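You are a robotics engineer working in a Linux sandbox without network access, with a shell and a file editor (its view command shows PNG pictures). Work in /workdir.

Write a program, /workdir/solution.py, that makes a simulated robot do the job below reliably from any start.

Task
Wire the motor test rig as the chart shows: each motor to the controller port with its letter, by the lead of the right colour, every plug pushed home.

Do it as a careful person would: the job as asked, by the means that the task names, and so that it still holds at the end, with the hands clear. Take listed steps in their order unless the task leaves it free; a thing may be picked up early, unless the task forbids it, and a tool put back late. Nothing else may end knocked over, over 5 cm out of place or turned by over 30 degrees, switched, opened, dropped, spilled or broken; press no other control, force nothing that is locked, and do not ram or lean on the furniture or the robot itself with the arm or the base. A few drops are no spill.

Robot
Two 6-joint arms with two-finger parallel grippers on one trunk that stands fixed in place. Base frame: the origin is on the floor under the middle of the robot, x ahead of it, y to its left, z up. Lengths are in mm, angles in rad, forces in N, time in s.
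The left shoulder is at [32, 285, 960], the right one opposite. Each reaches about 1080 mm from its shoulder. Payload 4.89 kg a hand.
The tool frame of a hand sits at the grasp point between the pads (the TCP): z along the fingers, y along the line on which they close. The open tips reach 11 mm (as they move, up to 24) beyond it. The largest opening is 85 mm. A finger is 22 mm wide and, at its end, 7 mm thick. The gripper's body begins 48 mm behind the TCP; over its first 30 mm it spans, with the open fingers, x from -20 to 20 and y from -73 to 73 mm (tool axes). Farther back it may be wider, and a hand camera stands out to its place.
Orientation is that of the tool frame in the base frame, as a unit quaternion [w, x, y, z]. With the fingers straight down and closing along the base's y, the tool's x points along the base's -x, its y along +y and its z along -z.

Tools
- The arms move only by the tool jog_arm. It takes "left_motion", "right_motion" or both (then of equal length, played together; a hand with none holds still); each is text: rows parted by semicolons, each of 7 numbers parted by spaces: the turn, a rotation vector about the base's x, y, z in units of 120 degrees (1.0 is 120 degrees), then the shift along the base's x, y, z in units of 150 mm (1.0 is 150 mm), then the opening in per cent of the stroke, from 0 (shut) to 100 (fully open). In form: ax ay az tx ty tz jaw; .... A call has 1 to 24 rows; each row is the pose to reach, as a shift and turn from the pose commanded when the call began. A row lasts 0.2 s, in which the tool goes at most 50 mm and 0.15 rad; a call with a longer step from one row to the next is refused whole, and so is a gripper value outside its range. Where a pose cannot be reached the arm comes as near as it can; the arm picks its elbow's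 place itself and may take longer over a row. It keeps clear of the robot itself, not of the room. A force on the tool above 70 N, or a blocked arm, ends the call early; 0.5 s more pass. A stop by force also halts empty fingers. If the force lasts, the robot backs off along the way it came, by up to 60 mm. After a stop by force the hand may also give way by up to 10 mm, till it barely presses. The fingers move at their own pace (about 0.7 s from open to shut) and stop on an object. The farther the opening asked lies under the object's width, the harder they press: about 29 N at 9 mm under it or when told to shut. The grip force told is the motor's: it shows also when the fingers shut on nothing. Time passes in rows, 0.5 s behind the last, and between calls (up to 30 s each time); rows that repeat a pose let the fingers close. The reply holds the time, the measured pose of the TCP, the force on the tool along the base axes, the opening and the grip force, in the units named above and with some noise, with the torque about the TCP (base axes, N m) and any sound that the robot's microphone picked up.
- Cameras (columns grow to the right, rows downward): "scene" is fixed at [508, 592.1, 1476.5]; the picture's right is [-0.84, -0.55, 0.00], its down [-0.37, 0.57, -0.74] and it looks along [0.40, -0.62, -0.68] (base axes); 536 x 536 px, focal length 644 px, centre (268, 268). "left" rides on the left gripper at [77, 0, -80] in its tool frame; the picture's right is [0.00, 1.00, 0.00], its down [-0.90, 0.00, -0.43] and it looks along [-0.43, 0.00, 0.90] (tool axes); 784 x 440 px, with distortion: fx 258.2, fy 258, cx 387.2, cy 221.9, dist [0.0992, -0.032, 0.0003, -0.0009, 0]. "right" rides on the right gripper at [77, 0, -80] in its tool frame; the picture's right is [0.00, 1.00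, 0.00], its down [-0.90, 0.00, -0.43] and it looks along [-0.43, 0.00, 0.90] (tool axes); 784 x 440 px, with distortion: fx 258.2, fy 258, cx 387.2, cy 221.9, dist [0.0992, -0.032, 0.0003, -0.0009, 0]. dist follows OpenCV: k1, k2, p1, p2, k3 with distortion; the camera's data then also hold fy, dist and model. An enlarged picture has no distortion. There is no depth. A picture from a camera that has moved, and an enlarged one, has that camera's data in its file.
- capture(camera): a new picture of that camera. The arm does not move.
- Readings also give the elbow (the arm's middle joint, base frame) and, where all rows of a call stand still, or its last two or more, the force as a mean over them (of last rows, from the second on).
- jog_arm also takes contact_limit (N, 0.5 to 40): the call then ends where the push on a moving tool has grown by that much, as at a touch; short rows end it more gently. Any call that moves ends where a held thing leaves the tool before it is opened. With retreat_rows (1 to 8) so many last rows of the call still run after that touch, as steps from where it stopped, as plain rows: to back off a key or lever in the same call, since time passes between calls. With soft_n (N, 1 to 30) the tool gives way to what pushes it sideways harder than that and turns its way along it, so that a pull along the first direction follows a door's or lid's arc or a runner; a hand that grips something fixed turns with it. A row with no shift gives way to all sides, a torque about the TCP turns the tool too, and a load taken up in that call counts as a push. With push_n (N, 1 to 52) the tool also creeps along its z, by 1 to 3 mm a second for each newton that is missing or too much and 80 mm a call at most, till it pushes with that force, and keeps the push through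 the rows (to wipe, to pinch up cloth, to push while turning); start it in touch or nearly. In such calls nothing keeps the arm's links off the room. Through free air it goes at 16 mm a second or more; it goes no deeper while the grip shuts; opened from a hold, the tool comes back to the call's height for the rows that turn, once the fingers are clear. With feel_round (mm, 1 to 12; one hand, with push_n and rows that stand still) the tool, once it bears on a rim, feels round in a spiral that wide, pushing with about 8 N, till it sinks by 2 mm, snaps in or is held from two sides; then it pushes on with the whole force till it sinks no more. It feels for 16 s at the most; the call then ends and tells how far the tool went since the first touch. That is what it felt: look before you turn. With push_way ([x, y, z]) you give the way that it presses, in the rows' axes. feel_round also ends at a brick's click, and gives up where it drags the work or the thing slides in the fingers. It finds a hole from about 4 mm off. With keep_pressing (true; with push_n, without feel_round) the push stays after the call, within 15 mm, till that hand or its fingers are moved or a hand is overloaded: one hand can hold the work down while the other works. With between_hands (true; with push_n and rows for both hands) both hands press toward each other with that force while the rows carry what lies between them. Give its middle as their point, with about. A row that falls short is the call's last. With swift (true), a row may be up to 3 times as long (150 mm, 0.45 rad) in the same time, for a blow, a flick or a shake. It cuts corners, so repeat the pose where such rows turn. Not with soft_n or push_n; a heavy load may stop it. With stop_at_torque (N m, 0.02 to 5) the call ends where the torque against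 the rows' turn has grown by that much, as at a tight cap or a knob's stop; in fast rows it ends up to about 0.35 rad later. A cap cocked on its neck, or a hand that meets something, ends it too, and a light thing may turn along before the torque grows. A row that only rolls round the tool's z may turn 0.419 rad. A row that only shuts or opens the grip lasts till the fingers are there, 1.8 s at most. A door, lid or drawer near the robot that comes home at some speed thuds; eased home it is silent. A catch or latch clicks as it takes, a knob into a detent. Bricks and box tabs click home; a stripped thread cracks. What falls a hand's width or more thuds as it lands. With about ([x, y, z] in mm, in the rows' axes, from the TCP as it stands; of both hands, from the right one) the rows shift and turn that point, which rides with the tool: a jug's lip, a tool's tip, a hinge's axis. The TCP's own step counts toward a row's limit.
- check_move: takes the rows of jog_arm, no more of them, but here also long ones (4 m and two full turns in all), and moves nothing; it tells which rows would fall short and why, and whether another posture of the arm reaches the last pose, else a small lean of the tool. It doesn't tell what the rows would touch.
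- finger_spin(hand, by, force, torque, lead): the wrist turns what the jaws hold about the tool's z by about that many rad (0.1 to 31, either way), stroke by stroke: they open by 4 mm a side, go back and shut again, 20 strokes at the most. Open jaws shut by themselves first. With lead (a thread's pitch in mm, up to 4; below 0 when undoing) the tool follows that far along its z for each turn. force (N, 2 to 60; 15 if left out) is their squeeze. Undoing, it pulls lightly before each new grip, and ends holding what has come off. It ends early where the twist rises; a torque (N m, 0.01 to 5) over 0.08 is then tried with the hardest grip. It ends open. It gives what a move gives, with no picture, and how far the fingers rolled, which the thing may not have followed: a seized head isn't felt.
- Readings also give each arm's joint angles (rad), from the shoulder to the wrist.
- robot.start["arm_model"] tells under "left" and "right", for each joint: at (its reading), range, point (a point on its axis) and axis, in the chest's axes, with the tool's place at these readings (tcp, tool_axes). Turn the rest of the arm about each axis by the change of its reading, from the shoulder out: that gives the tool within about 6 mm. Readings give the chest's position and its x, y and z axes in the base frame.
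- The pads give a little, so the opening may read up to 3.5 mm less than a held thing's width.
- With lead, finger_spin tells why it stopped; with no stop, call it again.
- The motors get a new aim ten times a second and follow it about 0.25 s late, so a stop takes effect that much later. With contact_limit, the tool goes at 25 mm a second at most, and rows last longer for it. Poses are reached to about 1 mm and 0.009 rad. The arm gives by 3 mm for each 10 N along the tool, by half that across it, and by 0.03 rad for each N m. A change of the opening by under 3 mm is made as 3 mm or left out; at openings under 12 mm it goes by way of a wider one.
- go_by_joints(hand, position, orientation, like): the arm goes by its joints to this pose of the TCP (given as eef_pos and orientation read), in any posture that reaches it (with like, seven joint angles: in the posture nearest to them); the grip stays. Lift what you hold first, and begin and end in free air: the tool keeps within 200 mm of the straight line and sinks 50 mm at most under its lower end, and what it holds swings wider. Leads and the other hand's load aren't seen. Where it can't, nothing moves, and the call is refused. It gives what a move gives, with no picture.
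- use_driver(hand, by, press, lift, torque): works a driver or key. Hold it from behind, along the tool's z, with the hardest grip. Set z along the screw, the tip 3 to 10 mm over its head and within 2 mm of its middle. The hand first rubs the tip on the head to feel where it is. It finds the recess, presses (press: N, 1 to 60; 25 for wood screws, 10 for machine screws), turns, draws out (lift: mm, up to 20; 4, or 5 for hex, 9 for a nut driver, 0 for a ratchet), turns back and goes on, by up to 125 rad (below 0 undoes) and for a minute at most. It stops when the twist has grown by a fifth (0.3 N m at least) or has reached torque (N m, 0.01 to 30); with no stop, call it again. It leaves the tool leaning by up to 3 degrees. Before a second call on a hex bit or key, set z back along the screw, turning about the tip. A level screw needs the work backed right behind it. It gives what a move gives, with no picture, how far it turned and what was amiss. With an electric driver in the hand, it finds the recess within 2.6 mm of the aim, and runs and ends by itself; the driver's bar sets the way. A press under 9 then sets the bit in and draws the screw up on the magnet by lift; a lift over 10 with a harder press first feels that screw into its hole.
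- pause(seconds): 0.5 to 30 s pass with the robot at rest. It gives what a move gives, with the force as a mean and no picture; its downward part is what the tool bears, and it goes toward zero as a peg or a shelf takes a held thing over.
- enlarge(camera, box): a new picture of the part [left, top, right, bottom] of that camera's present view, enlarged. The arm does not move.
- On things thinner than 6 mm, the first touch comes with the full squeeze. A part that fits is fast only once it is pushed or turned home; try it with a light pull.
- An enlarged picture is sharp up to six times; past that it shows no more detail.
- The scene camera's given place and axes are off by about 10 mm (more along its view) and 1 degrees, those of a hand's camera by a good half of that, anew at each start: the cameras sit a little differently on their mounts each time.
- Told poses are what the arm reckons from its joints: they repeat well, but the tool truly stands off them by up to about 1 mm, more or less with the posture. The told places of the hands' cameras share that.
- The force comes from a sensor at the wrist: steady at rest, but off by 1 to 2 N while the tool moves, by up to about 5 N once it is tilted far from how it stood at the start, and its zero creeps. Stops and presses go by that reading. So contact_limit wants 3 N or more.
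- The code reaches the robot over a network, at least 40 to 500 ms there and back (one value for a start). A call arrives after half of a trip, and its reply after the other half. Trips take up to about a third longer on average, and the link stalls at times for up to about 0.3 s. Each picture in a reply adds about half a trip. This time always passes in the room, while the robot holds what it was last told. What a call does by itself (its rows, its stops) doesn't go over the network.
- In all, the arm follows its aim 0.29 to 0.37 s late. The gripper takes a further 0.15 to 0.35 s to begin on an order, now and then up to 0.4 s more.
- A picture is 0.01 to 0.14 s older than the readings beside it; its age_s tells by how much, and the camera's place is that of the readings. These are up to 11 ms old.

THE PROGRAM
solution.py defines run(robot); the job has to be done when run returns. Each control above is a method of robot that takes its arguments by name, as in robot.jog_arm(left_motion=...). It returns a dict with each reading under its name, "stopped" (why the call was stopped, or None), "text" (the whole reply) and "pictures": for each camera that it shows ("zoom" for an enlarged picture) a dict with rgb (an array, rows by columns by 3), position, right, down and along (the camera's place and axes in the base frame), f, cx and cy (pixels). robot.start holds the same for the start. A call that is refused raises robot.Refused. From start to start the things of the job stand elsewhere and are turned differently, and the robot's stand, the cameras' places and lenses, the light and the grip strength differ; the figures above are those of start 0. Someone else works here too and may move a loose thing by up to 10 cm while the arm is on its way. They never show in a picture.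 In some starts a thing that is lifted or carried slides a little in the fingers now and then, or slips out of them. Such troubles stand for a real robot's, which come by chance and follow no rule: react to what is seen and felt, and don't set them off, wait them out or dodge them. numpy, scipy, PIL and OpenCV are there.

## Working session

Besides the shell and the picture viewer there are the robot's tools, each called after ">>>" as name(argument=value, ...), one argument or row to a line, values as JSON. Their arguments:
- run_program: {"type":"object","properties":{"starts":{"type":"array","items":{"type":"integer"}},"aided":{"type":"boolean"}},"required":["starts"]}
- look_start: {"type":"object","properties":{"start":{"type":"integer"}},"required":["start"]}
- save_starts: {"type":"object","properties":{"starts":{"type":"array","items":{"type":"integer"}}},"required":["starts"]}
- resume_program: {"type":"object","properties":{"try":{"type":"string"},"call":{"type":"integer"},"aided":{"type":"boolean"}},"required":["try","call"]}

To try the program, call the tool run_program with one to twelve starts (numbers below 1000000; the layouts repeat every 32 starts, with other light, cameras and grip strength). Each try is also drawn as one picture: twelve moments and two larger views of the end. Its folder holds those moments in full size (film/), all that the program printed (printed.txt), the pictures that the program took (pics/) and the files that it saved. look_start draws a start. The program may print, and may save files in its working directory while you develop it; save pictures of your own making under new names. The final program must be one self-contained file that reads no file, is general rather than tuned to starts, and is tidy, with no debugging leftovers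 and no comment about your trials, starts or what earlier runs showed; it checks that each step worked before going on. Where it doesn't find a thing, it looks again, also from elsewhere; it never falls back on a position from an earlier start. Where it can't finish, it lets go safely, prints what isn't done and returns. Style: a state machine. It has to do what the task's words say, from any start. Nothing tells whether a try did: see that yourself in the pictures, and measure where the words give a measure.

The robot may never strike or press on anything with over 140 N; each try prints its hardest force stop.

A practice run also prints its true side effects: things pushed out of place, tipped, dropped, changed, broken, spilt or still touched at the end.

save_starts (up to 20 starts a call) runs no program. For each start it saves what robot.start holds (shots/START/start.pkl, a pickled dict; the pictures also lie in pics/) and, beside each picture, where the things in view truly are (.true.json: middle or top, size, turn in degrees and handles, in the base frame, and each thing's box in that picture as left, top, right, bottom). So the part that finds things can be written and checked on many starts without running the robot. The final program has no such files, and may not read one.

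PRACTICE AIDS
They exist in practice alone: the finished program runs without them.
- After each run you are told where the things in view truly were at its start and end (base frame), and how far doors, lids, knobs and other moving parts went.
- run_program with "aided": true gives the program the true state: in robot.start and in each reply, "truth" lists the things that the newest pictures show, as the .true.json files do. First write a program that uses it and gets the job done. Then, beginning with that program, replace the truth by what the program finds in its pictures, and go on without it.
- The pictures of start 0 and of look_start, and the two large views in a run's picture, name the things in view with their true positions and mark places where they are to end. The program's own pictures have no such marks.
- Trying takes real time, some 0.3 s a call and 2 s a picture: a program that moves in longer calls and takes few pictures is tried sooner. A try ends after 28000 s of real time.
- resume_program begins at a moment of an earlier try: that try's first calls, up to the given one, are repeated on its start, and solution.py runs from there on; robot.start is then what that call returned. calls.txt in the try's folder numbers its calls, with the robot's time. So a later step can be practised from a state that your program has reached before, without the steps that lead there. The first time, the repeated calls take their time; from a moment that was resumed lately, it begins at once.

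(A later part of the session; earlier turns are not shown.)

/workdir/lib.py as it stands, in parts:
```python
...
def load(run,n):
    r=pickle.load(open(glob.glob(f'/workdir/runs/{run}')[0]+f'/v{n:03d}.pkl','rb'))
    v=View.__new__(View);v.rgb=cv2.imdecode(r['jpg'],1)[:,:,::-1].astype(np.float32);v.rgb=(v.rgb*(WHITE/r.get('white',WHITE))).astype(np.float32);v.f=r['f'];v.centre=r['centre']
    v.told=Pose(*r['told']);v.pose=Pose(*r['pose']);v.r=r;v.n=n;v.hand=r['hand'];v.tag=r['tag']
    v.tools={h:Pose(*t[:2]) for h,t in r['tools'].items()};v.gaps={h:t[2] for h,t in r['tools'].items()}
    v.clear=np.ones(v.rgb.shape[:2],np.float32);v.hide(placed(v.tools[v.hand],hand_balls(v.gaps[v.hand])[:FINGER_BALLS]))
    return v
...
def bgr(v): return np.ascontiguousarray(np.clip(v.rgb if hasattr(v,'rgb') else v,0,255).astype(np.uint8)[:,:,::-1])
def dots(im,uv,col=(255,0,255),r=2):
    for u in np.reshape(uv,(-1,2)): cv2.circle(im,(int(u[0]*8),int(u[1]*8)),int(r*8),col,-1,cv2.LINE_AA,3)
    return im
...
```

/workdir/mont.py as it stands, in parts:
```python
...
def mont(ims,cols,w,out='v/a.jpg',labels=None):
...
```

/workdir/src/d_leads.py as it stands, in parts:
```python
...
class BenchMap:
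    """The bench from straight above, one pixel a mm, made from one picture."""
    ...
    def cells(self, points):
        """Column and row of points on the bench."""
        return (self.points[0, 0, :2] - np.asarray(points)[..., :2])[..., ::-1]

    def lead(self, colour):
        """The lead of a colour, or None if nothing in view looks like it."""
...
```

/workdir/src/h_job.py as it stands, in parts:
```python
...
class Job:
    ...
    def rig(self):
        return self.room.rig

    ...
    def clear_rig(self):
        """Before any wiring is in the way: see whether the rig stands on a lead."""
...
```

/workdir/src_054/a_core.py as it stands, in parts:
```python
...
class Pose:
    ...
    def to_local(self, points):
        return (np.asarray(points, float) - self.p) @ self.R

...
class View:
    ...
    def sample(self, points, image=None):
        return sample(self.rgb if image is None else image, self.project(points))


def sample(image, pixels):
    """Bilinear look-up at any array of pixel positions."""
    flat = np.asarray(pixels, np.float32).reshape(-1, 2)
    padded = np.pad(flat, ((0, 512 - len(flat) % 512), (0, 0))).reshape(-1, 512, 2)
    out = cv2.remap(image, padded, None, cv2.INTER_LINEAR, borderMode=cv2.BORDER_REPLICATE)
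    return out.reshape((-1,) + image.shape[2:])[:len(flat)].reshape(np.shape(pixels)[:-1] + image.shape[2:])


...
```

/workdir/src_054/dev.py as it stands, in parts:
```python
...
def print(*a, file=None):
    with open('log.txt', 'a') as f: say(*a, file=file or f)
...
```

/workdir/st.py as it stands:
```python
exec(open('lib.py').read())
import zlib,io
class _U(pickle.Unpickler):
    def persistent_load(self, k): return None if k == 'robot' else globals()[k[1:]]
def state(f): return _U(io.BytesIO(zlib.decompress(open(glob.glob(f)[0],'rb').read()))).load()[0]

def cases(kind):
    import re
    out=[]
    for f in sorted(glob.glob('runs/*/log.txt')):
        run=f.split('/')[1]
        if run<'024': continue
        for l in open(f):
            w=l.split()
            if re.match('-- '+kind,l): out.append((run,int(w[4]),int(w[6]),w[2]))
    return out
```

>>> run_program(
  starts=[39,42,48,61,38,49,50,54,57,62,55,58],
)

```text
start 39: the program ran to its end; ended at 1596 s after 892 calls; force stops 0; side effects: mr rig was pushed out of place; picture: runs/055_start39/film.png
truly, at the start (base frame, mm): red lead middle [824.0, 157.0, 753.0]; red plug middle [911.0, 124.0, 755.0], turned 113.0 degrees; red plug middle [893.0, 95.0, 755.0], turned 17.0 degrees; green lead middle [864.0, -24.0, 753.0]; green plug middle [917.0, 60.0, 755.0], turned 49.0 degrees; green plug middle [960.0, -4.0, 755.0], turned -154.0 degrees; blue lead middle [941.0, -43.0, 754.0]; blue plug middle [1035.0, -62.0, 755.0], turned -104.0 degrees; blue plug middle [1014.0, -98.0, 755.0], turned -115.0 degrees; yellow lead middle [789.0, -114.0, 752.0]; yellow plug middle [879.0, -119.0, 755.0], turned -23.0 degrees; yellow plug middle [879.0, -135.0, 755.0], turned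 -15.0 degrees; white lead middle [822.0, -165.0, 752.0]; white plug middle [915.0, -172.0, 755.0], turned -26.0 degrees; white plug middle [906.0, -205.0, 755.0], turned -8.0 degrees
truly, at the end (base frame, mm): red lead middle [861.0, 499.0, 886.0]; red plug middle [919.0, 476.0, 822.0], turned 86.0 degrees; red plug middle [864.0, 552.0, 798.0], turned 85.0 degrees; green lead middle [864.0, 430.0, 887.0]; green plug middle [861.0, 516.0, 798.0], turned -95.0 degrees; green plug middle [911.0, 362.0, 822.0], turned -96.0 degrees; blue lead middle [955.0, -23.0, 753.0]; blue plug middle [858.0, -7.0, 759.0], turned 177.0 degrees; blue plug middle [987.0, 92.0, 756.0], turned -150.0 degrees; yellow lead middle [867.0, 429.0, 895.0]; yellow plug middle [856.0, 444.0, 798.0], turned -94.0 degrees; yellow plug middle [915.0, 419.0, 822.0], turned -94.0 degrees; white lead middle [747.0, -51.0, 753.0]; white plug middle [763.0, -161.0, 755.0], turned -143.0 degrees; white plug middle [833.0, -59.0, 760.0], turned 168.0 degrees; motor test rig middle [895.0, 478.0, 783.0], turned -94.0 degrees
SB 101 white shift_rig>release the left arm did not get where it should
SB 260 yellow let_hang>together something slipped in the right fingers
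SB 445 white plug_motor>offer_pose the arms have no pose for this step
SB 464 white plug_motor>offer_pose the arms have no pose for this step
SB 483 white plug_motor>offer_pose the arms have no pose for this step
SB 540 white plug_motor>offer_pose the arms have no pose for this step
SB 560 white plug_motor>offer_pose the arms have no pose for this step
SB 580 white plug_motor>offer_pose the arms have no pose for this step
SB 595 white return_rig>travel there is no free way
SB 600 white return_rig>travel there is no free way
SB 605 white return_rig>travel there is no free way
SB 610 white return_rig>travel there is no free way
SB 655 blue plug_motor>first_of the arms have no pose for this step
SB 675 blue plug_motor>first_of the arms have no pose for this step
SB 695 blue plug_motor>first_of the arms have no pose for this step
SB 754 blue plug_motor>first_of the arms have no pose for this step
SB 776 blue plug_motor>first_of the arms have no pose for this step
SB 802 blue plug_motor>first_of the arms have no pose for this step
SB 870 blue plug_motor>first_of the arms have no pose for this step
filled 6 todo [] real 3303

start 42: the program ran to its end; ended at 1092 s after 478 calls; force stops 0; side effects: none; picture: runs/055_start42/film.png
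truly, at the start (base frame, mm): red lead middle [679.0, -13.0, 752.0]; red plug middle [762.0, 30.0, 755.0], turned 14.0 degrees; red plug middle [772.0, -2.0, 755.0], turned 28.0 degrees; green lead middle [731.0, -73.0, 753.0]; green plug middle [831.0, -60.0, 755.0], turned 71.0 degrees; green plug middle [805.0, -137.0, 763.0], turned -80.0 degrees; blue lead middle [814.0, -113.0, 754.0]; blue plug middle [875.0, -42.0, 755.0], turned -52.0 degrees; blue plug middle [895.0, -69.0, 755.0], turned -9.0 degrees; yellow lead middle [882.0, -161.0, 754.0]; yellow plug middle [971.0, -184.0, 755.0], turned 67.0 degrees; yellow plug middle [960.0, -214.0, 755.0], turned 53.0 degrees; white lead middle [881.0, -237.0, 752.0]; white plug middle [967.0, -273.0, 755.0], turned -39.0 degrees; white plug middle [949.0, -301.0, 755.0], turned -26.0 degrees; motor test rig middle [786.0, 212.0, 783.0], turned -93.0 degrees
truly, at the end (base frame, mm): red lead middle [756.0, 223.0, 879.0]; red plug middle [810.0, 211.0, 822.0], turned 86.0 degrees; red plug middle [754.0, 286.0, 798.0], turned 87.0 degrees; green lead middle [749.0, 165.0, 880.0]; green plug middle [752.0, 250.0, 798.0], turned -94.0 degrees; green plug middle [803.0, 97.0, 822.0], turned -95.0 degrees; blue lead middle [758.0, 269.0, 888.0]; blue plug middle [816.0, 325.0, 822.0], turned 87.0 degrees; blue plug middle [749.0, 214.0, 798.0], turned 87.0 degrees; yellow lead middle [781.0, 119.0, 853.0]; yellow plug middle [807.0, 154.0, 822.0], turned 89.0 degrees; yellow plug middle [748.0, 178.0, 798.0], turned -95.0 degrees; white lead middle [754.0, 230.0, 871.0]; white plug middle [813.0, 268.0, 822.0], turned 88.0 degrees; white plug middle [746.0, 143.0, 798.0], turned 86.0 degrees; motor test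 rig middle [786.0, 212.0, 783.0], turned -93.0 degrees
filled 10 todo [] real 2567

start 48: the program ran to its end; ended at 886 s after 466 calls; force stops 0; side effects: none; picture: runs/055_start48/film.png
truly, at the start (base frame, mm): red lead middle [636.0, -39.0, 752.0]; red plug middle [721.0, -3.0, 755.0], turned 10.0 degrees; red plug middle [729.0, -36.0, 755.0], turned -19.0 degrees; green lead middle [752.0, -41.0, 752.0]; green plug middle [835.0, 3.0, 755.0], turned 6.0 degrees; green plug middle [828.0, -31.0, 755.0], turned -45.0 degrees; blue lead middle [767.0, -108.0, 752.0]; blue plug middle [854.0, -73.0, 755.0], turned 7.0 degrees; blue plug middle [860.0, -107.0, 755.0], turned 18.0 degrees; yellow lead middle [854.0, -206.0, 752.0]; yellow plug middle [937.0, -163.0, 755.0], turned 21.0 degrees; yellow plug middle [947.0, -196.0, 755.0], turned 15.0 degrees; white lead middle [750.0, -295.0, 752.0]; white plug middle [838.0, -264.0, 755.0], turned 3.0 degrees; white plug middle [843.0, -297.0, 755.0], turned 16.0 degrees; motor test rig middle [737.0, 234.0, 783.0], turned -90.0 degrees
truly, at the end (base frame, mm): red lead middle [715.0, 243.0, 886.0]; red plug middle [762.0, 234.0, 822.0], turned 88.0 degrees; red plug middle [702.0, 305.0, 798.0], turned 90.0 degrees; green lead middle [709.0, 175.0, 838.0]; green plug middle [701.0, 269.0, 798.0], turned 89.0 degrees; green plug middle [761.0, 119.0, 822.0], turned -92.0 degrees; blue lead middle [708.0, 299.0, 886.0]; blue plug middle [762.0, 348.0, 822.0], turned 90.0 degrees; blue plug middle [701.0, 234.0, 798.0], turned 90.0 degrees; yellow lead middle [712.0, 206.0, 893.0]; yellow plug middle [701.0, 198.0, 798.0], turned -90.0 degrees; yellow plug middle [761.0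, 177.0, 822.0], turned -91.0 degrees; white lead middle [705.0, 234.0, 883.0]; white plug middle [701.0, 162.0, 798.0], turned -88.0 degrees; white plug middle [762.0, 290.0, 822.0], turned -89.0 degrees; motor test rig middle [737.0, 233.0, 783.0], turned -90.0 degrees
filled 10 todo [] real 2239

start 61: the program ran to its end; ended at 825 s after 443 calls; force stops 0; side effects: none; picture: runs/055_start61/film.png
truly, at the start (base frame, mm): red lead middle [870.0, -22.0, 752.0]; red plug middle [963.0, -21.0, 755.0], turned -8.0 degrees; red plug middle [958.0, -55.0, 755.0], turned 5.0 degrees; green lead middle [845.0, -88.0, 752.0]; green plug middle [939.0, -95.0, 755.0], turned -22.0 degrees; green plug middle [930.0, -128.0, 755.0], turned -9.0 degrees; blue lead middle [804.0, -161.0, 752.0]; blue plug middle [890.0, -196.0, 755.0], turned -33.0 degrees; blue plug middle [872.0, -225.0, 755.0], turned -30.0 degrees; yellow lead middle [854.0, -260.0, 752.0]; yellow plug middle [947.0, -254.0, 755.0], turned -3.0 degrees; yellow plug middle [943.0, -288.0, 755.0], turned -9.0 degrees; white lead middle [766.0, -328.0, 752.0]; white plug middle [860.0, -324.0, 755.0], turned -14.0 degrees; white plug middle [855.0, -358.0, 755.0], turned -1.0 degrees; motor test rig middle [851.0, 177.0, 783.0], turned -89.0 degrees
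truly, at the end (base frame, mm): red lead middle [834.0, 169.0, 867.0]; red plug middle [875.0, 177.0, 822.0], turned 91.0 degrees; red plug middle [813.0, 248.0, 798.0], turned -90.0 degrees; green lead middle [824.0, 143.0, 881.0]; green plug middle [877.0, 63.0, 822.0], turned 90.0 degrees; green plug middle [814.0, 212.0, 798.0], turned 90.0 degrees; blue lead middle [817.0, 244.0, 885.0]; blue plug middle [873.0, 291.0, 822.0], turned 91.0 degrees; blue plug middle [815.0, 176.0, 798.0], turned 93.0 degrees; yellow lead middle [860.0, 82.0, 840.0]; yellow plug middle [876.0, 120.0, 822.0], turned 93.0 degrees; yellow plug middle [816.0, 140.0, 798.0], turned -91.0 degrees; white lead middle [816.0, 179.0, 883.0]; white plug middle [874.0, 234.0, 822.0], turned 92.0 degrees; white plug middle [816.0, 104.0, 798.0], turned 89.0 degrees; motor test rig middle [851.0, 177.0, 783.0], turned -89.0 degrees
filled 10 todo [] real 2002

start 38: the program ran to its end; ended at 917 s after 525 calls; force stops 0; side effects: mr red lead in is still touched; mr red lead is still touched; picture: runs/055_start38/film.png
truly, at the start (base frame, mm): red lead middle [786.0, -94.0, 752.0]; red plug middle [850.0, -26.0, 755.0], turned 44.0 degrees; red plug middle [863.0, -46.0, 755.0], turned 58.0 degrees; green lead middle [874.0, -116.0, 752.0]; green plug middle [963.0, -92.0, 755.0], turned -163.0 degrees; green plug middle [967.0, -125.0, 755.0], turned 6.0 degrees; blue lead middle [734.0, -206.0, 752.0]; blue plug middle [823.0, -205.0, 755.0], turned -99.0 degrees; blue plug middle [827.0, -231.0, 755.0], turned -5.0 degrees; yellow lead middle [859.0, -249.0, 752.0]; yellow plug middle [929.0, -184.0, 755.0], turned 33.0 degrees; yellow plug middle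 [944.0, -214.0, 755.0], turned 29.0 degrees; white lead middle [725.0, -308.0, 752.0]; white plug middle [817.0, -322.0, 755.0], turned -14.0 degrees; white plug middle [806.0, -355.0, 755.0], turned -12.0 degrees; motor test rig middle [811.0, 162.0, 783.0], turned -98.0 degrees
truly, at the end (base frame, mm): red lead middle [608.0, 384.0, 941.0]; red plug middle [606.0, 376.0, 782.0], turned 71.0 degrees; red plug middle [549.0, 404.0, 1036.0], turned 45.0 degrees; green lead middle [714.0, 42.0, 774.0]; green plug middle [817.0, 45.0, 822.0], turned 82.0 degrees; green plug middle [670.0, 41.0, 634.0], turned 105.0 degrees; blue lead middle [734.0, -206.0, 752.0]; blue plug middle [823.0, -205.0, 755.0], turned -99.0 degrees; blue plug middle [827.0, -231.0, 755.0], turned -5.0 degrees; yellow lead middle [754.0, 109.0, 874.0]; yellow plug middle [714.0, 120.0, 763.0], turned -113.0 degrees; yellow plug middle [826.0, 102.0, 823.0], turned -98.0 degrees; white lead middle [725.0, -308.0, 752.0]; white plug middle [817.0, -322.0, 755.0], turned -14.0 degrees; white plug middle [806.0, -355.0, 755.0], turned -12.0 degrees; motor test rig middle [811.0, 162.0, 783.0], turned -98.0 degrees
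truly, parts that move: laptop lid turns from 0 (shut) to 115 (open) degrees: -0 at the start, -0 to -0 on the way, -0 at the end
fault 7 green 78
SB 80 green take_second>check_hold something slipped in the right fingers
SB 117 green take_second>grasp_plug there is no free way
SB 128 green take_second>grasp_plug there is no free way
SB 139 green take_second>grasp_plug there is no free way
SB 166 green offer_loose>offer_pose the arms have no pose for this step
SB 171 green offer_loose>offer_pose the arms have no pose for this step
SB 176 green offer_loose>offer_pose the arms have no pose for this step
fault 8 yellow 251
SB 254 yellow plug_port>move something slipped in the left fingers
SB 273 yellow find_loose>grip_loose there is no free way
SB 290 yellow find_loose>grip_loose there is no free way
SB 307 yellow find_loose>grip_loose there is no free way
SB 324 yellow find_loose>grip_loose there is no free way
SB 341 yellow find_loose>grip_loose there is no free way
SB 358 yellow find_loose>grip_loose there is no free way
fault 3 red 393
SB 423 red plug_motor>push_home the red plug did not snap home
SB 428 red recover>withdraw a move ended early: stopped in row 14 (right
SB 453 red choose_lead>find_lead could not find the red lead
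SB 476 red choose_lead>find_lead could not find the red lead
SB 499 red choose_lead>find_lead could not find the red lead
SB 522 red choose_lead>find_lead could not find the red lead
filled 2 todo ['red', 'white', 'blue'] real 2263

start 49: the program ran to its end; ended at 829 s after 512 calls; force stops 2, the hardest at 97 N; side effects: mr rig on the floor; mr green lead out on the floor; mr green lead in on the floor; mr yellow lead out is still touched; mr yellow lead in is still touched; mr yellow lead is still touched; picture: runs/055_start49/film.png
truly, at the start (base frame, mm): red lead middle [613.0, -54.0, 752.0]; red plug middle [692.0, -5.0, 755.0], turned 17.0 degrees; red plug middle [705.0, -37.0, 755.0], turned 5.0 degrees; green lead middle [776.0, -63.0, 752.0]; green plug middle [868.0, -47.0, 755.0], turned -7.0 degrees; green plug middle [867.0, -81.0, 755.0], turned 6.0 degrees; blue lead middle [839.0, -216.0, 752.0]; blue plug middle [909.0, -155.0, 755.0], turned 27.0 degrees; blue plug middle [926.0, -184.0, 755.0], turned 36.0 degrees; yellow lead middle [656.0, -244.0, 752.0]; yellow plug middle [737.0, -198.0, 755.0], turned 18.0 degrees; yellow plug middle [748.0, -230.0, 755.0], turned 14.0 degrees; white lead middle [746.0, -272.0, 753.0]; white plug middle [842.0, -268.0, 755.0], turned 155.0 degrees; white plug middle [829.0, -300.0, 755.0], turned -42.0 degrees; motor test rig middle [719.0, 218.0, 783.0], turned -106.0 degrees
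truly, at the end (base frame, mm): red lead middle [644.0, -104.0, 752.0]; red plug middle [684.0, -22.0, 755.0], turned 36.0 degrees; red plug middle [706.0, -36.0, 755.0], turned 73.0 degrees; green lead middle [390.0, 306.0, 10.0]; green plug middle [331.0, 204.0, 6.0], turned -67.0 degrees; green plug middle [492.0, 303.0, 9.0], turned 68.0 degrees; blue lead middle [839.0, -216.0, 752.0]; blue plug middle [909.0, -155.0, 755.0], turned 27.0 degrees; blue plug middle [926.0, -184.0, 755.0], turned 36.0 degrees; yellow lead middle [525.0, 194.0, 1008.0]; yellow plug middle [475.0, 352.0, 1017.0], turned -98.0 degrees; yellow plug middle [557.0, 22.0, 996.0], turned -10.0 degrees; white lead middle [746.0, -272.0, 753.0]; white plug middle [842.0, -268.0, 755.0], turned 155.0 degrees; white plug middle [829.0, -300.0, 755.0], turned -42.0 degrees; usb stick middle [950.0, -20.0, 803.0], turned -90.0 degrees
fault 8 green 94
SB 97 green plug_port>move something slipped in the left fingers
SB 119 green find_loose>grip_loose there is no free way
SB 138 green find_loose>grip_loose there is no free way
SB 157 green find_loose>grip_loose there is no free way
SB 176 green find_loose>grip_loose there is no free way
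SB 195 green find_loose>grip_loose there is no free way
SB 218 green find_loose>grip_loose there is no free way
fault 7 yellow 293
SB 295 yellow take_second>check_hold something slipped in the right fingers
SB 341 yellow plug_port>check_rig the rig's sockets are not to be seen
SB 363 yellow plug_port>push_home the yellow plug did not snap home
SB 392 yellow find_loose could not find the loose yellow plug
SB 426 yellow find_loose could not find the loose yellow plug
SB 461 yellow find_loose could not find the loose yellow plug
SB 485 yellow offer_loose the yellow lead is caught on something
SB 494 red choose_lead>find_lead a move ended early: stopped in row 7 (left h
SB 497 red recover>withdraw the left arm did not get where it should
SB 500 red recover>withdraw the left arm did not get where it should
SB 503 red recover>withdraw the left arm did not get where it should
SB 506 red recover>withdraw the left arm did not get where it should
SB 509 red recover>withdraw the left arm did not get where it should
SB 511 red stop>put_away the left arm did not get where it should
filled 2 todo ['red', 'white', 'blue'] real 2062

start 50: the program ran to its end; ended at 1651 s after 845 calls; force stops 0; side effects: none; picture: runs/055_start50/film.png
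truly, at the start (base frame, mm): red lead middle [712.0, 39.0, 752.0]; red plug middle [794.0, 82.0, 755.0], turned 16.0 degrees; red plug middle [804.0, 50.0, 755.0], turned 0.0 degrees; green lead middle [877.0, -35.0, 752.0]; green plug middle [966.0, -7.0, 755.0], turned 0.0 degrees; green plug middle [970.0, -40.0, 755.0], turned 13.0 degrees; blue lead middle [920.0, -142.0, 752.0]; blue plug middle [995.0, -112.0, 755.0], turned 65.0 degrees; blue plug middle [1015.0, -140.0, 755.0], turned 29.0 degrees; yellow lead middle [771.0, -168.0, 752.0]; yellow plug middle [864.0, -165.0, 755.0], turned 13.0 degrees; yellow plug middle [859.0, -198.0, 755.0], turned -9.0 degrees; white lead middle [840.0, -223.0, 752.0]; white plug middle [934.0, -220.0, 755.0], turned -11.0 degrees; white plug middle [928.0, -253.0, 755.0], turned -9.0 degrees; motor test rig middle [826.0, 279.0, 783.0], turned -100.0 degrees
truly, at the end (base frame, mm): red lead middle [789.0, 239.0, 827.0]; red plug middle [850.0, 274.0, 822.0], turned 83.0 degrees; red plug middle [745.0, 304.0, 759.0], turned -168.0 degrees; green lead middle [798.0, 234.0, 846.0]; green plug middle [832.0, 162.0, 822.0], turned 79.0 degrees; green plug middle [797.0, 320.0, 798.0], turned 82.0 degrees; blue lead middle [920.0, -142.0, 752.0]; blue plug middle [995.0, -112.0, 755.0], turned 64.0 degrees; blue plug middle [1015.0, -140.0, 755.0], turned 26.0 degrees; yellow lead middle [829.0, -9.0, 770.0]; yellow plug middle [802.0, -105.0, 771.0], turned -14.0 degrees; yellow plug middle [812.0, -89.0, 758.0], turned -14.0 degrees; white lead middle [788.0, 294.0, 882.0]; white plug middle [860.0, 331.0, 822.0], turned 82.0 degrees; white plug middle [777.0, 214.0, 804.0], turned 80.0 degrees; motor test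 rig middle [827.0, 278.0, 783.0], turned -99.0 degrees
fault 3 green 57
SB 94 green plug_motor>push_home the green plug did not snap home
fault 1 yellow 241
SB 248 yellow take_first>take_hanging something slipped in the right fingers
SB 281 yellow choose_lead>find_lead could not find the yellow lead
SB 310 yellow choose_lead>find_lead could not find the yellow lead
SB 341 yellow choose_lead>find_lead could not find the yellow lead
SB 370 yellow choose_lead>find_lead could not find the yellow lead
SB 401 yellow choose_lead>find_lead could not find the yellow lead
SB 432 yellow choose_lead>find_lead could not find the yellow lead
fault 7 red 490
SB 492 red take_second>check_hold something slipped in the right fingers
SB 527 red take_second>grasp_plug there is no free way
SB 538 red take_second>grasp_plug there is no free way
SB 549 red take_second>grasp_plug there is no free way
SB 581 red take_second>grasp_plug there is no free way
SB 592 red take_second>grasp_plug there is no free way
SB 603 red take_second>grasp_plug there is no free way
fault 8 white 688
SB 723 white plug_port>push_home the white plug did not snap home
SB 762 white find_loose could not find the loose white plug
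SB 783 white find_loose>grip_loose the arms have no pose for this step
SB 821 white find_loose could not find the loose white plug
SB 842 white find_loose>grip_loose the arms have no pose for this step
filled 4 todo ['white', 'blue'] real 3223

start 54: the program ran to its end; ended at 1794 s after 791 calls; force stops 0; side effects: mr yellow lead out on the floor; mr yellow lead in on the floor; picture: runs/055_start54/film.png
truly, at the start (base frame, mm): red lead middle [761.0, 46.0, 752.0]; red plug middle [833.0, 105.0, 755.0], turned 30.0 degrees; red plug middle [849.0, 75.0, 755.0], turned 43.0 degrees; green lead middle [867.0, -11.0, 752.0]; green plug middle [937.0, 51.0, 755.0], turned 23.0 degrees; green plug middle [955.0, 22.0, 755.0], turned 43.0 degrees; blue lead middle [885.0, -80.0, 753.0]; blue plug middle [965.0, -69.0, 755.0], turned 140.0 degrees; blue plug middle [977.0, -101.0, 755.0], turned 9.0 degrees; yellow lead middle [802.0, -108.0, 752.0]; yellow plug middle [895.0, -97.0, 755.0], turned 35.0 degrees; yellow plug middle [892.0, -131.0, 755.0], turned -2.0 degrees; white lead middle [814.0, -200.0, 752.0]; white plug middle [903.0, -171.0, 755.0], turned 1.0 degrees; white plug middle [907.0, -205.0, 755.0], turned 14.0 degrees; motor test rig middle [807.0, 320.0, 783.0], turned -89.0 degrees
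truly, at the end (base frame, mm): red lead middle [748.0, 310.0, 829.0]; red plug middle [689.0, 403.0, 757.0], turned -65.0 degrees; red plug middle [831.0, 320.0, 822.0], turned -88.0 degrees; green lead middle [910.0, -97.0, 768.0]; green plug middle [840.0, -38.0, 773.0], turned -128.0 degrees; green plug middle [841.0, -37.0, 757.0], turned -130.0 degrees; blue lead middle [885.0, -80.0, 753.0]; blue plug middle [965.0, -69.0, 755.0], turned -127.0 degrees; blue plug middle [977.0, -101.0, 755.0], turned -115.0 degrees; yellow lead middle [674.0, 329.0, 6.0]; yellow plug middle [655.0, 232.0, 7.0], turned -88.0 degrees; yellow plug middle [813.0, 335.0, 7.0], turned 170.0 degrees; white lead middle [814.0, -200.0, 752.0]; white plug middle [903.0, -171.0, 755.0], turned 1.0 degrees; white plug middle [907.0, -205.0, 755.0], turned 14.0 degrees; motor test rig middle [807.0, 320.0, 783.0], turned -89.0 degrees
fault 1 green 37
SB 44 green take_first>take_hanging something slipped in the right fingers
SB 108 green take_first>take_hanging could not find the green plug
SB 132 green take_first>take_hanging could not find the green plug
SB 156 green take_first>take_hanging could not find the green plug
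SB 224 green take_first>take_hanging could not find the green plug
SB 248 green take_first>take_hanging could not find the green plug
SB 272 green take_first>take_hanging could not find the green plug
fault 4 yellow 336
SB 353 yellow plug_motor>push_home the yellow plug did not snap home
SB 358 yellow recover>withdraw a move ended early: stopped in row 14 (right
SB 406 yellow choose_lead>find_lead could not find the yellow lead
SB 452 yellow choose_lead>find_lead could not find the yellow lead
SB 498 yellow choose_lead>find_lead could not find the yellow lead
SB 544 yellow choose_lead>find_lead could not find the yellow lead
SB 590 yellow choose_lead>find_lead could not find the yellow lead
fault 8 red 664
SB 667 red plug_port>move something slipped in the left fingers
SB 695 red find_loose>grip_loose the fingers missed the red cord
SB 721 red find_loose>grip_loose the fingers missed the red cord
SB 744 red find_loose>grip_loose the arms have no pose for this step
SB 765 red find_loose>grip_loose the arms have no pose for this step
SB 788 red find_loose>grip_loose the arms have no pose for this step
filled 1 todo ['red', 'white', 'blue'] real 2927

start 57: the program ran to its end; ended at 1985 s after 993 calls; force stops 1, the hardest at 83 N; side effects: mr yellow lead out on the floor; mr yellow lead in on the floor; picture: runs/055_start57/film.png
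truly, at the start (base frame, mm): red lead middle [854.0, 98.0, 752.0]; red plug middle [947.0, 99.0, 755.0], turned -8.0 degrees; red plug middle [941.0, 66.0, 755.0], turned 5.0 degrees; green lead middle [729.0, -33.0, 752.0]; green plug middle [796.0, 32.0, 755.0], turned 24.0 degrees; green plug middle [815.0, 3.0, 755.0], turned 41.0 degrees; blue lead middle [797.0, -78.0, 752.0]; blue plug middle [876.0, -34.0, 755.0], turned 30.0 degrees; blue plug middle [890.0, -65.0, 755.0], turned 19.0 degrees; yellow lead middle [726.0, -129.0, 754.0]; yellow plug middle [816.0, -103.0, 755.0], turned -46.0 degrees; yellow plug middle [816.0, -120.0, 755.0], turned -164.0 degrees; white lead middle [782.0, -170.0, 752.0]; white plug middle [875.0, -164.0, 755.0], turned -136.0 degrees; white plug middle [873.0, -197.0, 755.0], turned -5.0 degrees; motor test rig middle [823.0, 315.0, 783.0], turned -88.0 degrees
truly, at the end (base frame, mm): red lead middle [797.0, 310.0, 834.0]; red plug middle [846.0, 316.0, 822.0], turned 90.0 degrees; red plug middle [784.0, 386.0, 798.0], turned -90.0 degrees; green lead middle [799.0, 256.0, 827.0]; green plug middle [786.0, 350.0, 798.0], turned 90.0 degrees; green plug middle [849.0, 202.0, 822.0], turned -90.0 degrees; blue lead middle [817.0, 368.0, 853.0]; blue plug middle [843.0, 431.0, 823.0], turned -89.0 degrees; blue plug middle [786.0, 314.0, 798.0], turned -88.0 degrees; yellow lead middle [636.0, 450.0, 4.0]; yellow plug middle [507.0, 546.0, 8.0], turned 178.0 degrees; yellow plug middle [778.0, 441.0, 6.0], turned -134.0 degrees; white lead middle [784.0, 332.0, 883.0]; white plug middle [845.0, 373.0, 822.0], turned 93.0 degrees; white plug middle [787.0, 248.0, 804.0], turned 92.0 degrees; motor test rig middle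 [822.0, 316.0, 783.0], turned -88.0 degrees
fault 6 green 72
SB 75 green plug_motor>together something slipped in the left fingers
fault 3 yellow 243
SB 276 yellow plug_motor>push_home the yellow plug did not snap home
SB 281 yellow recover>withdraw a move ended early: stopped in row 14 (right
SB 306 yellow choose_lead>find_lead could not find the yellow lead
SB 329 yellow choose_lead>find_lead could not find the yellow lead
SB 352 yellow choose_lead>find_lead could not find the yellow lead
SB 375 yellow choose_lead>find_lead could not find the yellow lead
SB 398 yellow choose_lead>find_lead could not find the yellow lead
fault 5 red 458
fault 8 white 578
SB 603 white plug_port>push_home the white plug did not snap home
SB 630 white find_loose>grip_loose the fingers missed the white cord
SB 655 white find_loose>grip_loose the fingers missed the white cord
SB 680 white find_loose>grip_loose the fingers missed the white cord
SB 705 white find_loose>grip_loose the fingers missed the white cord
SB 730 white find_loose>grip_loose the fingers missed the white cord
SB 755 white find_loose>grip_loose the fingers missed the white cord
fault 6 blue 801
SB 804 blue plug_motor>together something slipped in the left fingers
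SB 856 blue pinch_second>take_hanging the arms have no pose for this step
SB 871 blue pinch_second>take_hanging the arms have no pose for this step
SB 886 blue pinch_second>take_hanging the arms have no pose for this step
filled 7 todo [] real 3816

start 62: the program ran to its end; ended at 1488 s after 755 calls; force stops 0; side effects: none; picture: runs/055_start62/film.png
truly, at the start (base frame, mm): red lead middle [824.0, 6.0, 752.0]; red plug middle [914.0, -19.0, 755.0], turned -29.0 degrees; red plug middle [899.0, -49.0, 755.0], turned -51.0 degrees; green lead middle [902.0, -69.0, 752.0]; green plug middle [981.0, -17.0, 755.0], turned 20.0 degrees; green plug middle [981.0, -51.0, 755.0], turned -22.0 degrees; blue lead middle [935.0, -168.0, 752.0]; blue plug middle [1018.0, -141.0, 755.0], turned 25.0 degrees; blue plug middle [1030.0, -173.0, 755.0], turned 16.0 degrees; yellow lead middle [861.0, -205.0, 752.0]; yellow plug middle [954.0, -201.0, 755.0], turned -2.0 degrees; yellow plug middle [949.0, -235.0, 755.0], turned -6.0 degrees; white lead middle [996.0, -314.0, 753.0]; white plug middle [1073.0, -261.0, 755.0], turned 13.0 degrees; white plug middle [1087.0, -292.0, 755.0], turned -156.0 degrees
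truly, at the end (base frame, mm): red lead middle [797.0, 203.0, 828.0]; red plug middle [877.0, 191.0, 822.0], turned 84.0 degrees; red plug middle [766.0, 118.0, 760.0], turned -1.0 degrees; green lead middle [823.0, 126.0, 823.0]; green plug middle [868.0, 77.0, 822.0], turned 84.0 degrees; green plug middle [821.0, 231.0, 798.0], turned 87.0 degrees; blue lead middle [855.0, 235.0, 888.0]; blue plug middle [887.0, 305.0, 822.0], turned 86.0 degrees; blue plug middle [817.0, 196.0, 798.0], turned -95.0 degrees; yellow lead middle [844.0, 102.0, 848.0]; yellow plug middle [873.0, 134.0, 822.0], turned 87.0 degrees; yellow plug middle [815.0, 160.0, 798.0], turned -97.0 degrees; white lead middle [819.0, 209.0, 851.0]; white plug middle [812.0, 124.0, 798.0], turned -95.0 degrees; white plug middle [882.0, 248.0, 822.0], turned -94.0 degrees; motor test rig middle [853.0, 193.0, 783.0], turned -95.0 degrees
truly, parts that move: laptop lid turns from 0 (shut) to 115 (open) degrees: -0 at the start, -0 to -0 on the way, -0 at the end
fault 5 green 69
fault 6 yellow 166
SB 169 yellow plug_motor>together something slipped in the left fingers
fault 7 red 327
SB 329 red take_second>check_hold something slipped in the right fingers
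SB 363 red take_second>grasp_plug there is no free way
SB 374 red take_second>grasp_plug there is no free way
SB 385 red take_second>grasp_plug there is no free way
SB 419 red take_second the left hand cannot get at the red plug
SB 430 red take_second the left hand cannot get at the red plug
SB 441 red take_second the left hand cannot get at the red plug
fault 3 white 478
SB 514 white plug_motor>push_home the white plug did not snap home
fault 8 blue 690
SB 693 blue plug_port>move something slipped in the left fingers
filled 9 todo [] real 3478

start 55: the program ran to its end; ended at 1155 s after 614 calls; force stops 0; side effects: none; picture: runs/055_start55/film.png
truly, at the start (base frame, mm): red lead middle [860.0, 159.0, 753.0]; red plug middle [950.0, 178.0, 755.0], turned -43.0 degrees; red plug middle [951.0, 142.0, 755.0], turned -180.0 degrees; green lead middle [873.0, 119.0, 753.0]; green plug middle [965.0, 89.0, 755.0], turned -115.0 degrees; green plug middle [932.0, 47.0, 755.0], turned -100.0 degrees; blue lead middle [883.0, -30.0, 752.0]; blue plug middle [971.0, -20.0, 755.0], turned 9.0 degrees; blue plug middle [975.0, -54.0, 755.0], turned 4.0 degrees; yellow lead middle [737.0, -53.0, 752.0]; yellow plug middle [830.0, -49.0, 755.0], turned 26.0 degrees; yellow plug middle [825.0, -82.0, 755.0], turned -29.0 degrees; white lead middle [841.0, -112.0, 752.0]; white plug middle [936.0, -114.0, 755.0], turned -18.0 degrees; white plug middle [926.0, -146.0, 755.0], turned -18.0 degrees; motor test rig middle [839.0, 376.0, 783.0], turned -86.0 degrees
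truly, at the end (base frame, mm): red lead middle [820.0, 370.0, 848.0]; red plug middle [864.0, 378.0, 822.0], turned 94.0 degrees; red plug middle [798.0, 445.0, 798.0], turned -87.0 degrees; green lead middle [825.0, 165.0, 833.0]; green plug middle [872.0, 264.0, 822.0], turned 96.0 degrees; green plug middle [720.0, 91.0, 757.0], turned -165.0 degrees; blue lead middle [882.0, -31.0, 752.0]; blue plug middle [970.0, -20.0, 755.0], turned 15.0 degrees; blue plug middle [974.0, -54.0, 755.0], turned 9.0 degrees; yellow lead middle [808.0, 280.0, 830.0]; yellow plug middle [868.0, 321.0, 822.0], turned 95.0 degrees; yellow plug middle [722.0, 338.0, 758.0], turned -178.0 degrees; white lead middle [841.0, 367.0, 888.0]; white plug middle [814.0, 304.0, 802.0], turned -78.0 degrees; white plug middle [859.0, 435.0, 822.0], turned -84.0 degrees; motor test rig middle [839.0, 376.0, 783.0], turned -86.0 degrees
fault 7 green 88
SB 90 green take_second>check_hold something slipped in the right fingers
SB 125 green take_second>grasp_plug there is no free way
SB 136 green take_second>grasp_plug there is no free way
SB 147 green take_second>grasp_plug there is no free way
SB 179 green take_second>grasp_plug there is no free way
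SB 190 green take_second>grasp_plug there is no free way
SB 201 green take_second>grasp_plug there is no free way
fault 8 yellow 286
SB 289 yellow plug_port>move something slipped in the left fingers
SB 314 yellow offer_loose>feel the right arm did not get where it should
SB 318 yellow recover>withdraw there is no free way
SB 322 yellow recover>withdraw there is no free way
SB 324 yellow recover>withdraw there is no free way
SB 326 yellow recover>withdraw there is no free way
SB 328 yellow recover>withdraw there is no free way
SB 332 red choose_lead>find_lead something slipped in the right fingers
fault 7 red 404
SB 406 red take_second>check_hold something slipped in the right fingers
SB 439 red take_second the left hand cannot get at the red plug
SB 450 red take_second the left hand cannot get at the red plug
SB 461 red take_second the left hand cannot get at the red plug
fault 8 white 591
SB 609 white plug_port>push_home the white plug did not snap home
filled 5 todo ['white', 'blue'] real 2691

start 58: the program ran to its end; ended at 1393 s after 760 calls; force stops 0; side effects: mr blue lead in is still touched; picture: runs/055_start58/film.png
truly, at the start (base frame, mm): red lead middle [779.0, 64.0, 752.0]; red plug middle [862.0, 106.0, 755.0], turned 18.0 degrees; red plug middle [872.0, 74.0, 755.0], turned 31.0 degrees; green lead middle [850.0, -3.0, 752.0]; green plug middle [928.0, 48.0, 755.0], turned 16.0 degrees; green plug middle [941.0, 17.0, 755.0], turned 29.0 degrees; blue lead middle [913.0, -127.0, 756.0]; blue plug middle [985.0, -70.0, 755.0], turned -151.0 degrees; blue plug middle [1001.0, -101.0, 755.0], turned -152.0 degrees; yellow lead middle [827.0, -96.0, 752.0]; yellow plug middle [920.0, -97.0, 755.0], turned -150.0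 degrees; yellow plug middle [913.0, -130.0, 755.0], turned -8.0 degrees; white lead middle [913.0, -204.0, 753.0]; white plug middle [1000.0, -169.0, 755.0], turned -67.0 degrees; white plug middle [1007.0, -202.0, 755.0], turned -100.0 degrees; motor test rig middle [811.0, 296.0, 783.0], turned -86.0 degrees
truly, at the end (base frame, mm): red lead middle [777.0, 301.0, 864.0]; red plug middle [835.0, 298.0, 822.0], turned 94.0 degrees; red plug middle [770.0, 365.0, 798.0], turned -87.0 degrees; green lead middle [775.0, 232.0, 854.0]; green plug middle [843.0, 185.0, 822.0], turned 92.0 degrees; green plug middle [773.0, 330.0, 798.0], turned 94.0 degrees; blue lead middle [711.0, 407.0, 940.0]; blue plug middle [826.0, 412.0, 822.0], turned 94.0 degrees; blue plug middle [576.0, 400.0, 1023.0], turned 90.0 degrees; yellow lead middle [791.0, 173.0, 831.0]; yellow plug middle [839.0, 241.0, 822.0], turned 96.0 degrees; yellow plug middle [817.0, 142.0, 762.0], turned 140.0 degrees; white lead middle [732.0, 326.0, 834.0]; white plug middle [664.0, 264.0, 726.0], turned -98.0 degrees; white plug middle [831.0, 355.0, 822.0], turned -85.0 degrees; motor test rig middle [811.0, 296.0, 783.0], turned -86.0 degrees
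fault 8 green 93
fault 7 yellow 177
SB 179 yellow take_second>check_hold something slipped in the right fingers
SB 211 yellow take_second>grasp_plug there is no free way
SB 224 yellow take_second>grasp_plug there is no free way
SB 237 yellow take_second>grasp_plug there is no free way
SB 271 yellow take_second>grasp_plug there is no free way
SB 284 yellow take_second>grasp_plug there is no free way
SB 297 yellow take_second>grasp_plug there is no free way
fault 8 red 375
SB 378 red plug_port>move something slipped in the left fingers
fault 7 white 489
SB 491 white take_second>check_hold something slipped in the right fingers
SB 525 white take_second>grasp_plug there is no free way
SB 538 white take_second>grasp_plug there is no free way
SB 551 white take_second>grasp_plug there is no free way
SB 585 white take_second>grasp_plug there is no free way
SB 598 white take_second>grasp_plug there is no free way
SB 611 white take_second>grasp_plug there is no free way
fault 8 blue 683
SB 707 blue plug_port>push_home the blue plug did not snap home
SB 721 blue find_loose>look_from the right arm did not get where it should
SB 733 blue find_loose>look_from the right arm did not get where it should
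SB 745 blue find_loose>look_from the right arm did not get where it should
SB 757 blue find_loose>look_from the right arm did not get where it should
filled 7 todo ['blue'] real 3539
```

```bash
cd /workdir && sed -n 1,42p runs/055_start39/log.txt | cut -c1-150; grep -n "SETBACK yellow" -B3 runs/055_start39/log.txt | cut -c1-150; grep -E "^#(25[89]|260|10[01]) " runs/055_start39/moves.txt | cut -c1-230; python3 - <<'E'
exec(open('st.py').read())
L=open('runs/055_start39/log.txt').read().split('\n')
n=[int(l.split()[6]) for l in L if l.startswith('-- clear_rig')][1]
ims=[]
for f,ks in ((sorted(glob.glob('runs/055_start39/state_*clear_rig.bin'))[1],range(n,n+4)),):
    j=state(f)
    for k in ks:
        v=load('055_start39',k);b=BenchMap(v,v.r['target'],j.rig,j.room.chart);l=b.lead('white')
        im=bgr(v.sample(b.points));im[b.masks['white']>0]=(255,0,255)
        if l: dots(im,b.cells(l.spots),(0,255,255),1);print(k,l.score,l.pinned,j.rig.to_local(l.spots)[:,1].max())
        ims.append(im)
mont(ims,2,640)
E
```

```text
-- find_rig None call 0 pic 1 t 0.0
-- measure_rig None call 2 pic 2 t 1.9
-- study_chart None call 18 pic 9 t 30.9
-- clear_rig None call 20 pic 10 t 34.0
pinned [(np.float64(273.7), 'red')]
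-- shift_rig red call 30 pic 14 t 51.4
carry (True, 68)
carry (True, 91)
carry (False, 90)
carry (False, 89)
carry (False, 90)
carry (False, 92)
-- find_rig red call 51 pic 20 t 86.5
-- measure_rig red call 53 pic 21 t 90.4
-- clear_rig red call 69 pic 28 t 120.3
pinned [(np.float64(-7.899999999999999), 'white')]
-- shift_rig white call 79 pic 32 t 138.2
carry None
carry None
carry None
carry None
carry None
carry None
carry None
SETBACK white ['shift_rig', 'release', 'move', 'go', 'check_arrival'] Setback('the left arm did not get where it should')
-- recover white call 103 pic 39 t 169.5
-- find_rig white call 109 pic 39 t 179.6
-- measure_rig white call 119 pic 44 t 191.7
-- clear_rig white call 135 pic 51 t 221.9
pinned []
-- choose_lead white call 140 pic 53 t 230.2
lead 258 False ['blue']
-- pick_cord green call 144 pic 55 t 236.6
touch 2.14752486575253 lean 0.0 [  40.47 -472.59    2.  ]
-- lift_lead green call 151 pic 56 t 246.9
-- unhook green call 152 pic 56 t 252.1
-- take_first green call 156 pic 58 t 258.7
plug fit 0.0 None
plug fit 1.5121820540705035 (array([0.79, 0.82]), array([ 0.39, -0.11, -0.31,  0.24]))
plug p=[  8.74 -27.85 -58.05] tilt=14.9 nose=[-0.03 -0.25 -0.97] wide_az=-96.5
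close fit [0.81 0.81 0.81] [-0.67  0.81  1.09] [-0.01 -0.28 -0.03]
gap 14.7
76-close fit [0.77 0.73 0.76] [-0.15  0.63  0.72] [-0.34 -0.95 -0.26]
77-gap 15.0
78--- let_hang yellow call 259 pic 81 t 443.2
79:SETBACK yellow ['let_hang', 'together', 'go', 'play', 'check_hold'] Setback('something slipped in the right fingers')
#100 167.8 rt289 jaws<release<shift_rig<steps left 3 [929.5 475.5 808. ] [929.6 475.  817.1] F [ 0.8 -0.3  0.9] gap 60.9   
#101 169.5 rt290 go<move<release<shift_rig left 5 [929.4 474.4 887.1] [928.7 470.6 879.5] F [ 0.6  0.2 -0.1] gap 60.9   
#258 441.3 rt923 go<move<settle<grasp_plug left 3 [881.5 -49.8 929.5] [881.  -49.4 930. ] F [-1.6 -1.1  0.6] gap 34.6   
#259 443.2 rt930 jaws<grasp_plug<take_hanging<take_first left 3 [881.5 -49.8 929.5] [880.9 -49.3 930. ] F [-0.8 -1.4  1.1] gap 15.0   
#260 445.9 rt943 go<together<let_hang<steps left 9 [ 847.9  -11.  1063. ] [ 847.4  -10.6 1063.5] F [-0.2 -0.2 -0.1] gap 15.0  something slipped in the right fingers 
#260 445.9 rt943 go<together<let_hang<steps right 9 [ 821.5 -136.2 1089.6] [ 821.1 -135.7 1089.5] F [0.  0.5 1.1] gap 1.0  something slipped in the right fingers 
29 -7.899999999999999 True 91.10813166239963
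30 44.2 False -553.3691315445175
31 105.0 False -540.8535896393618
```

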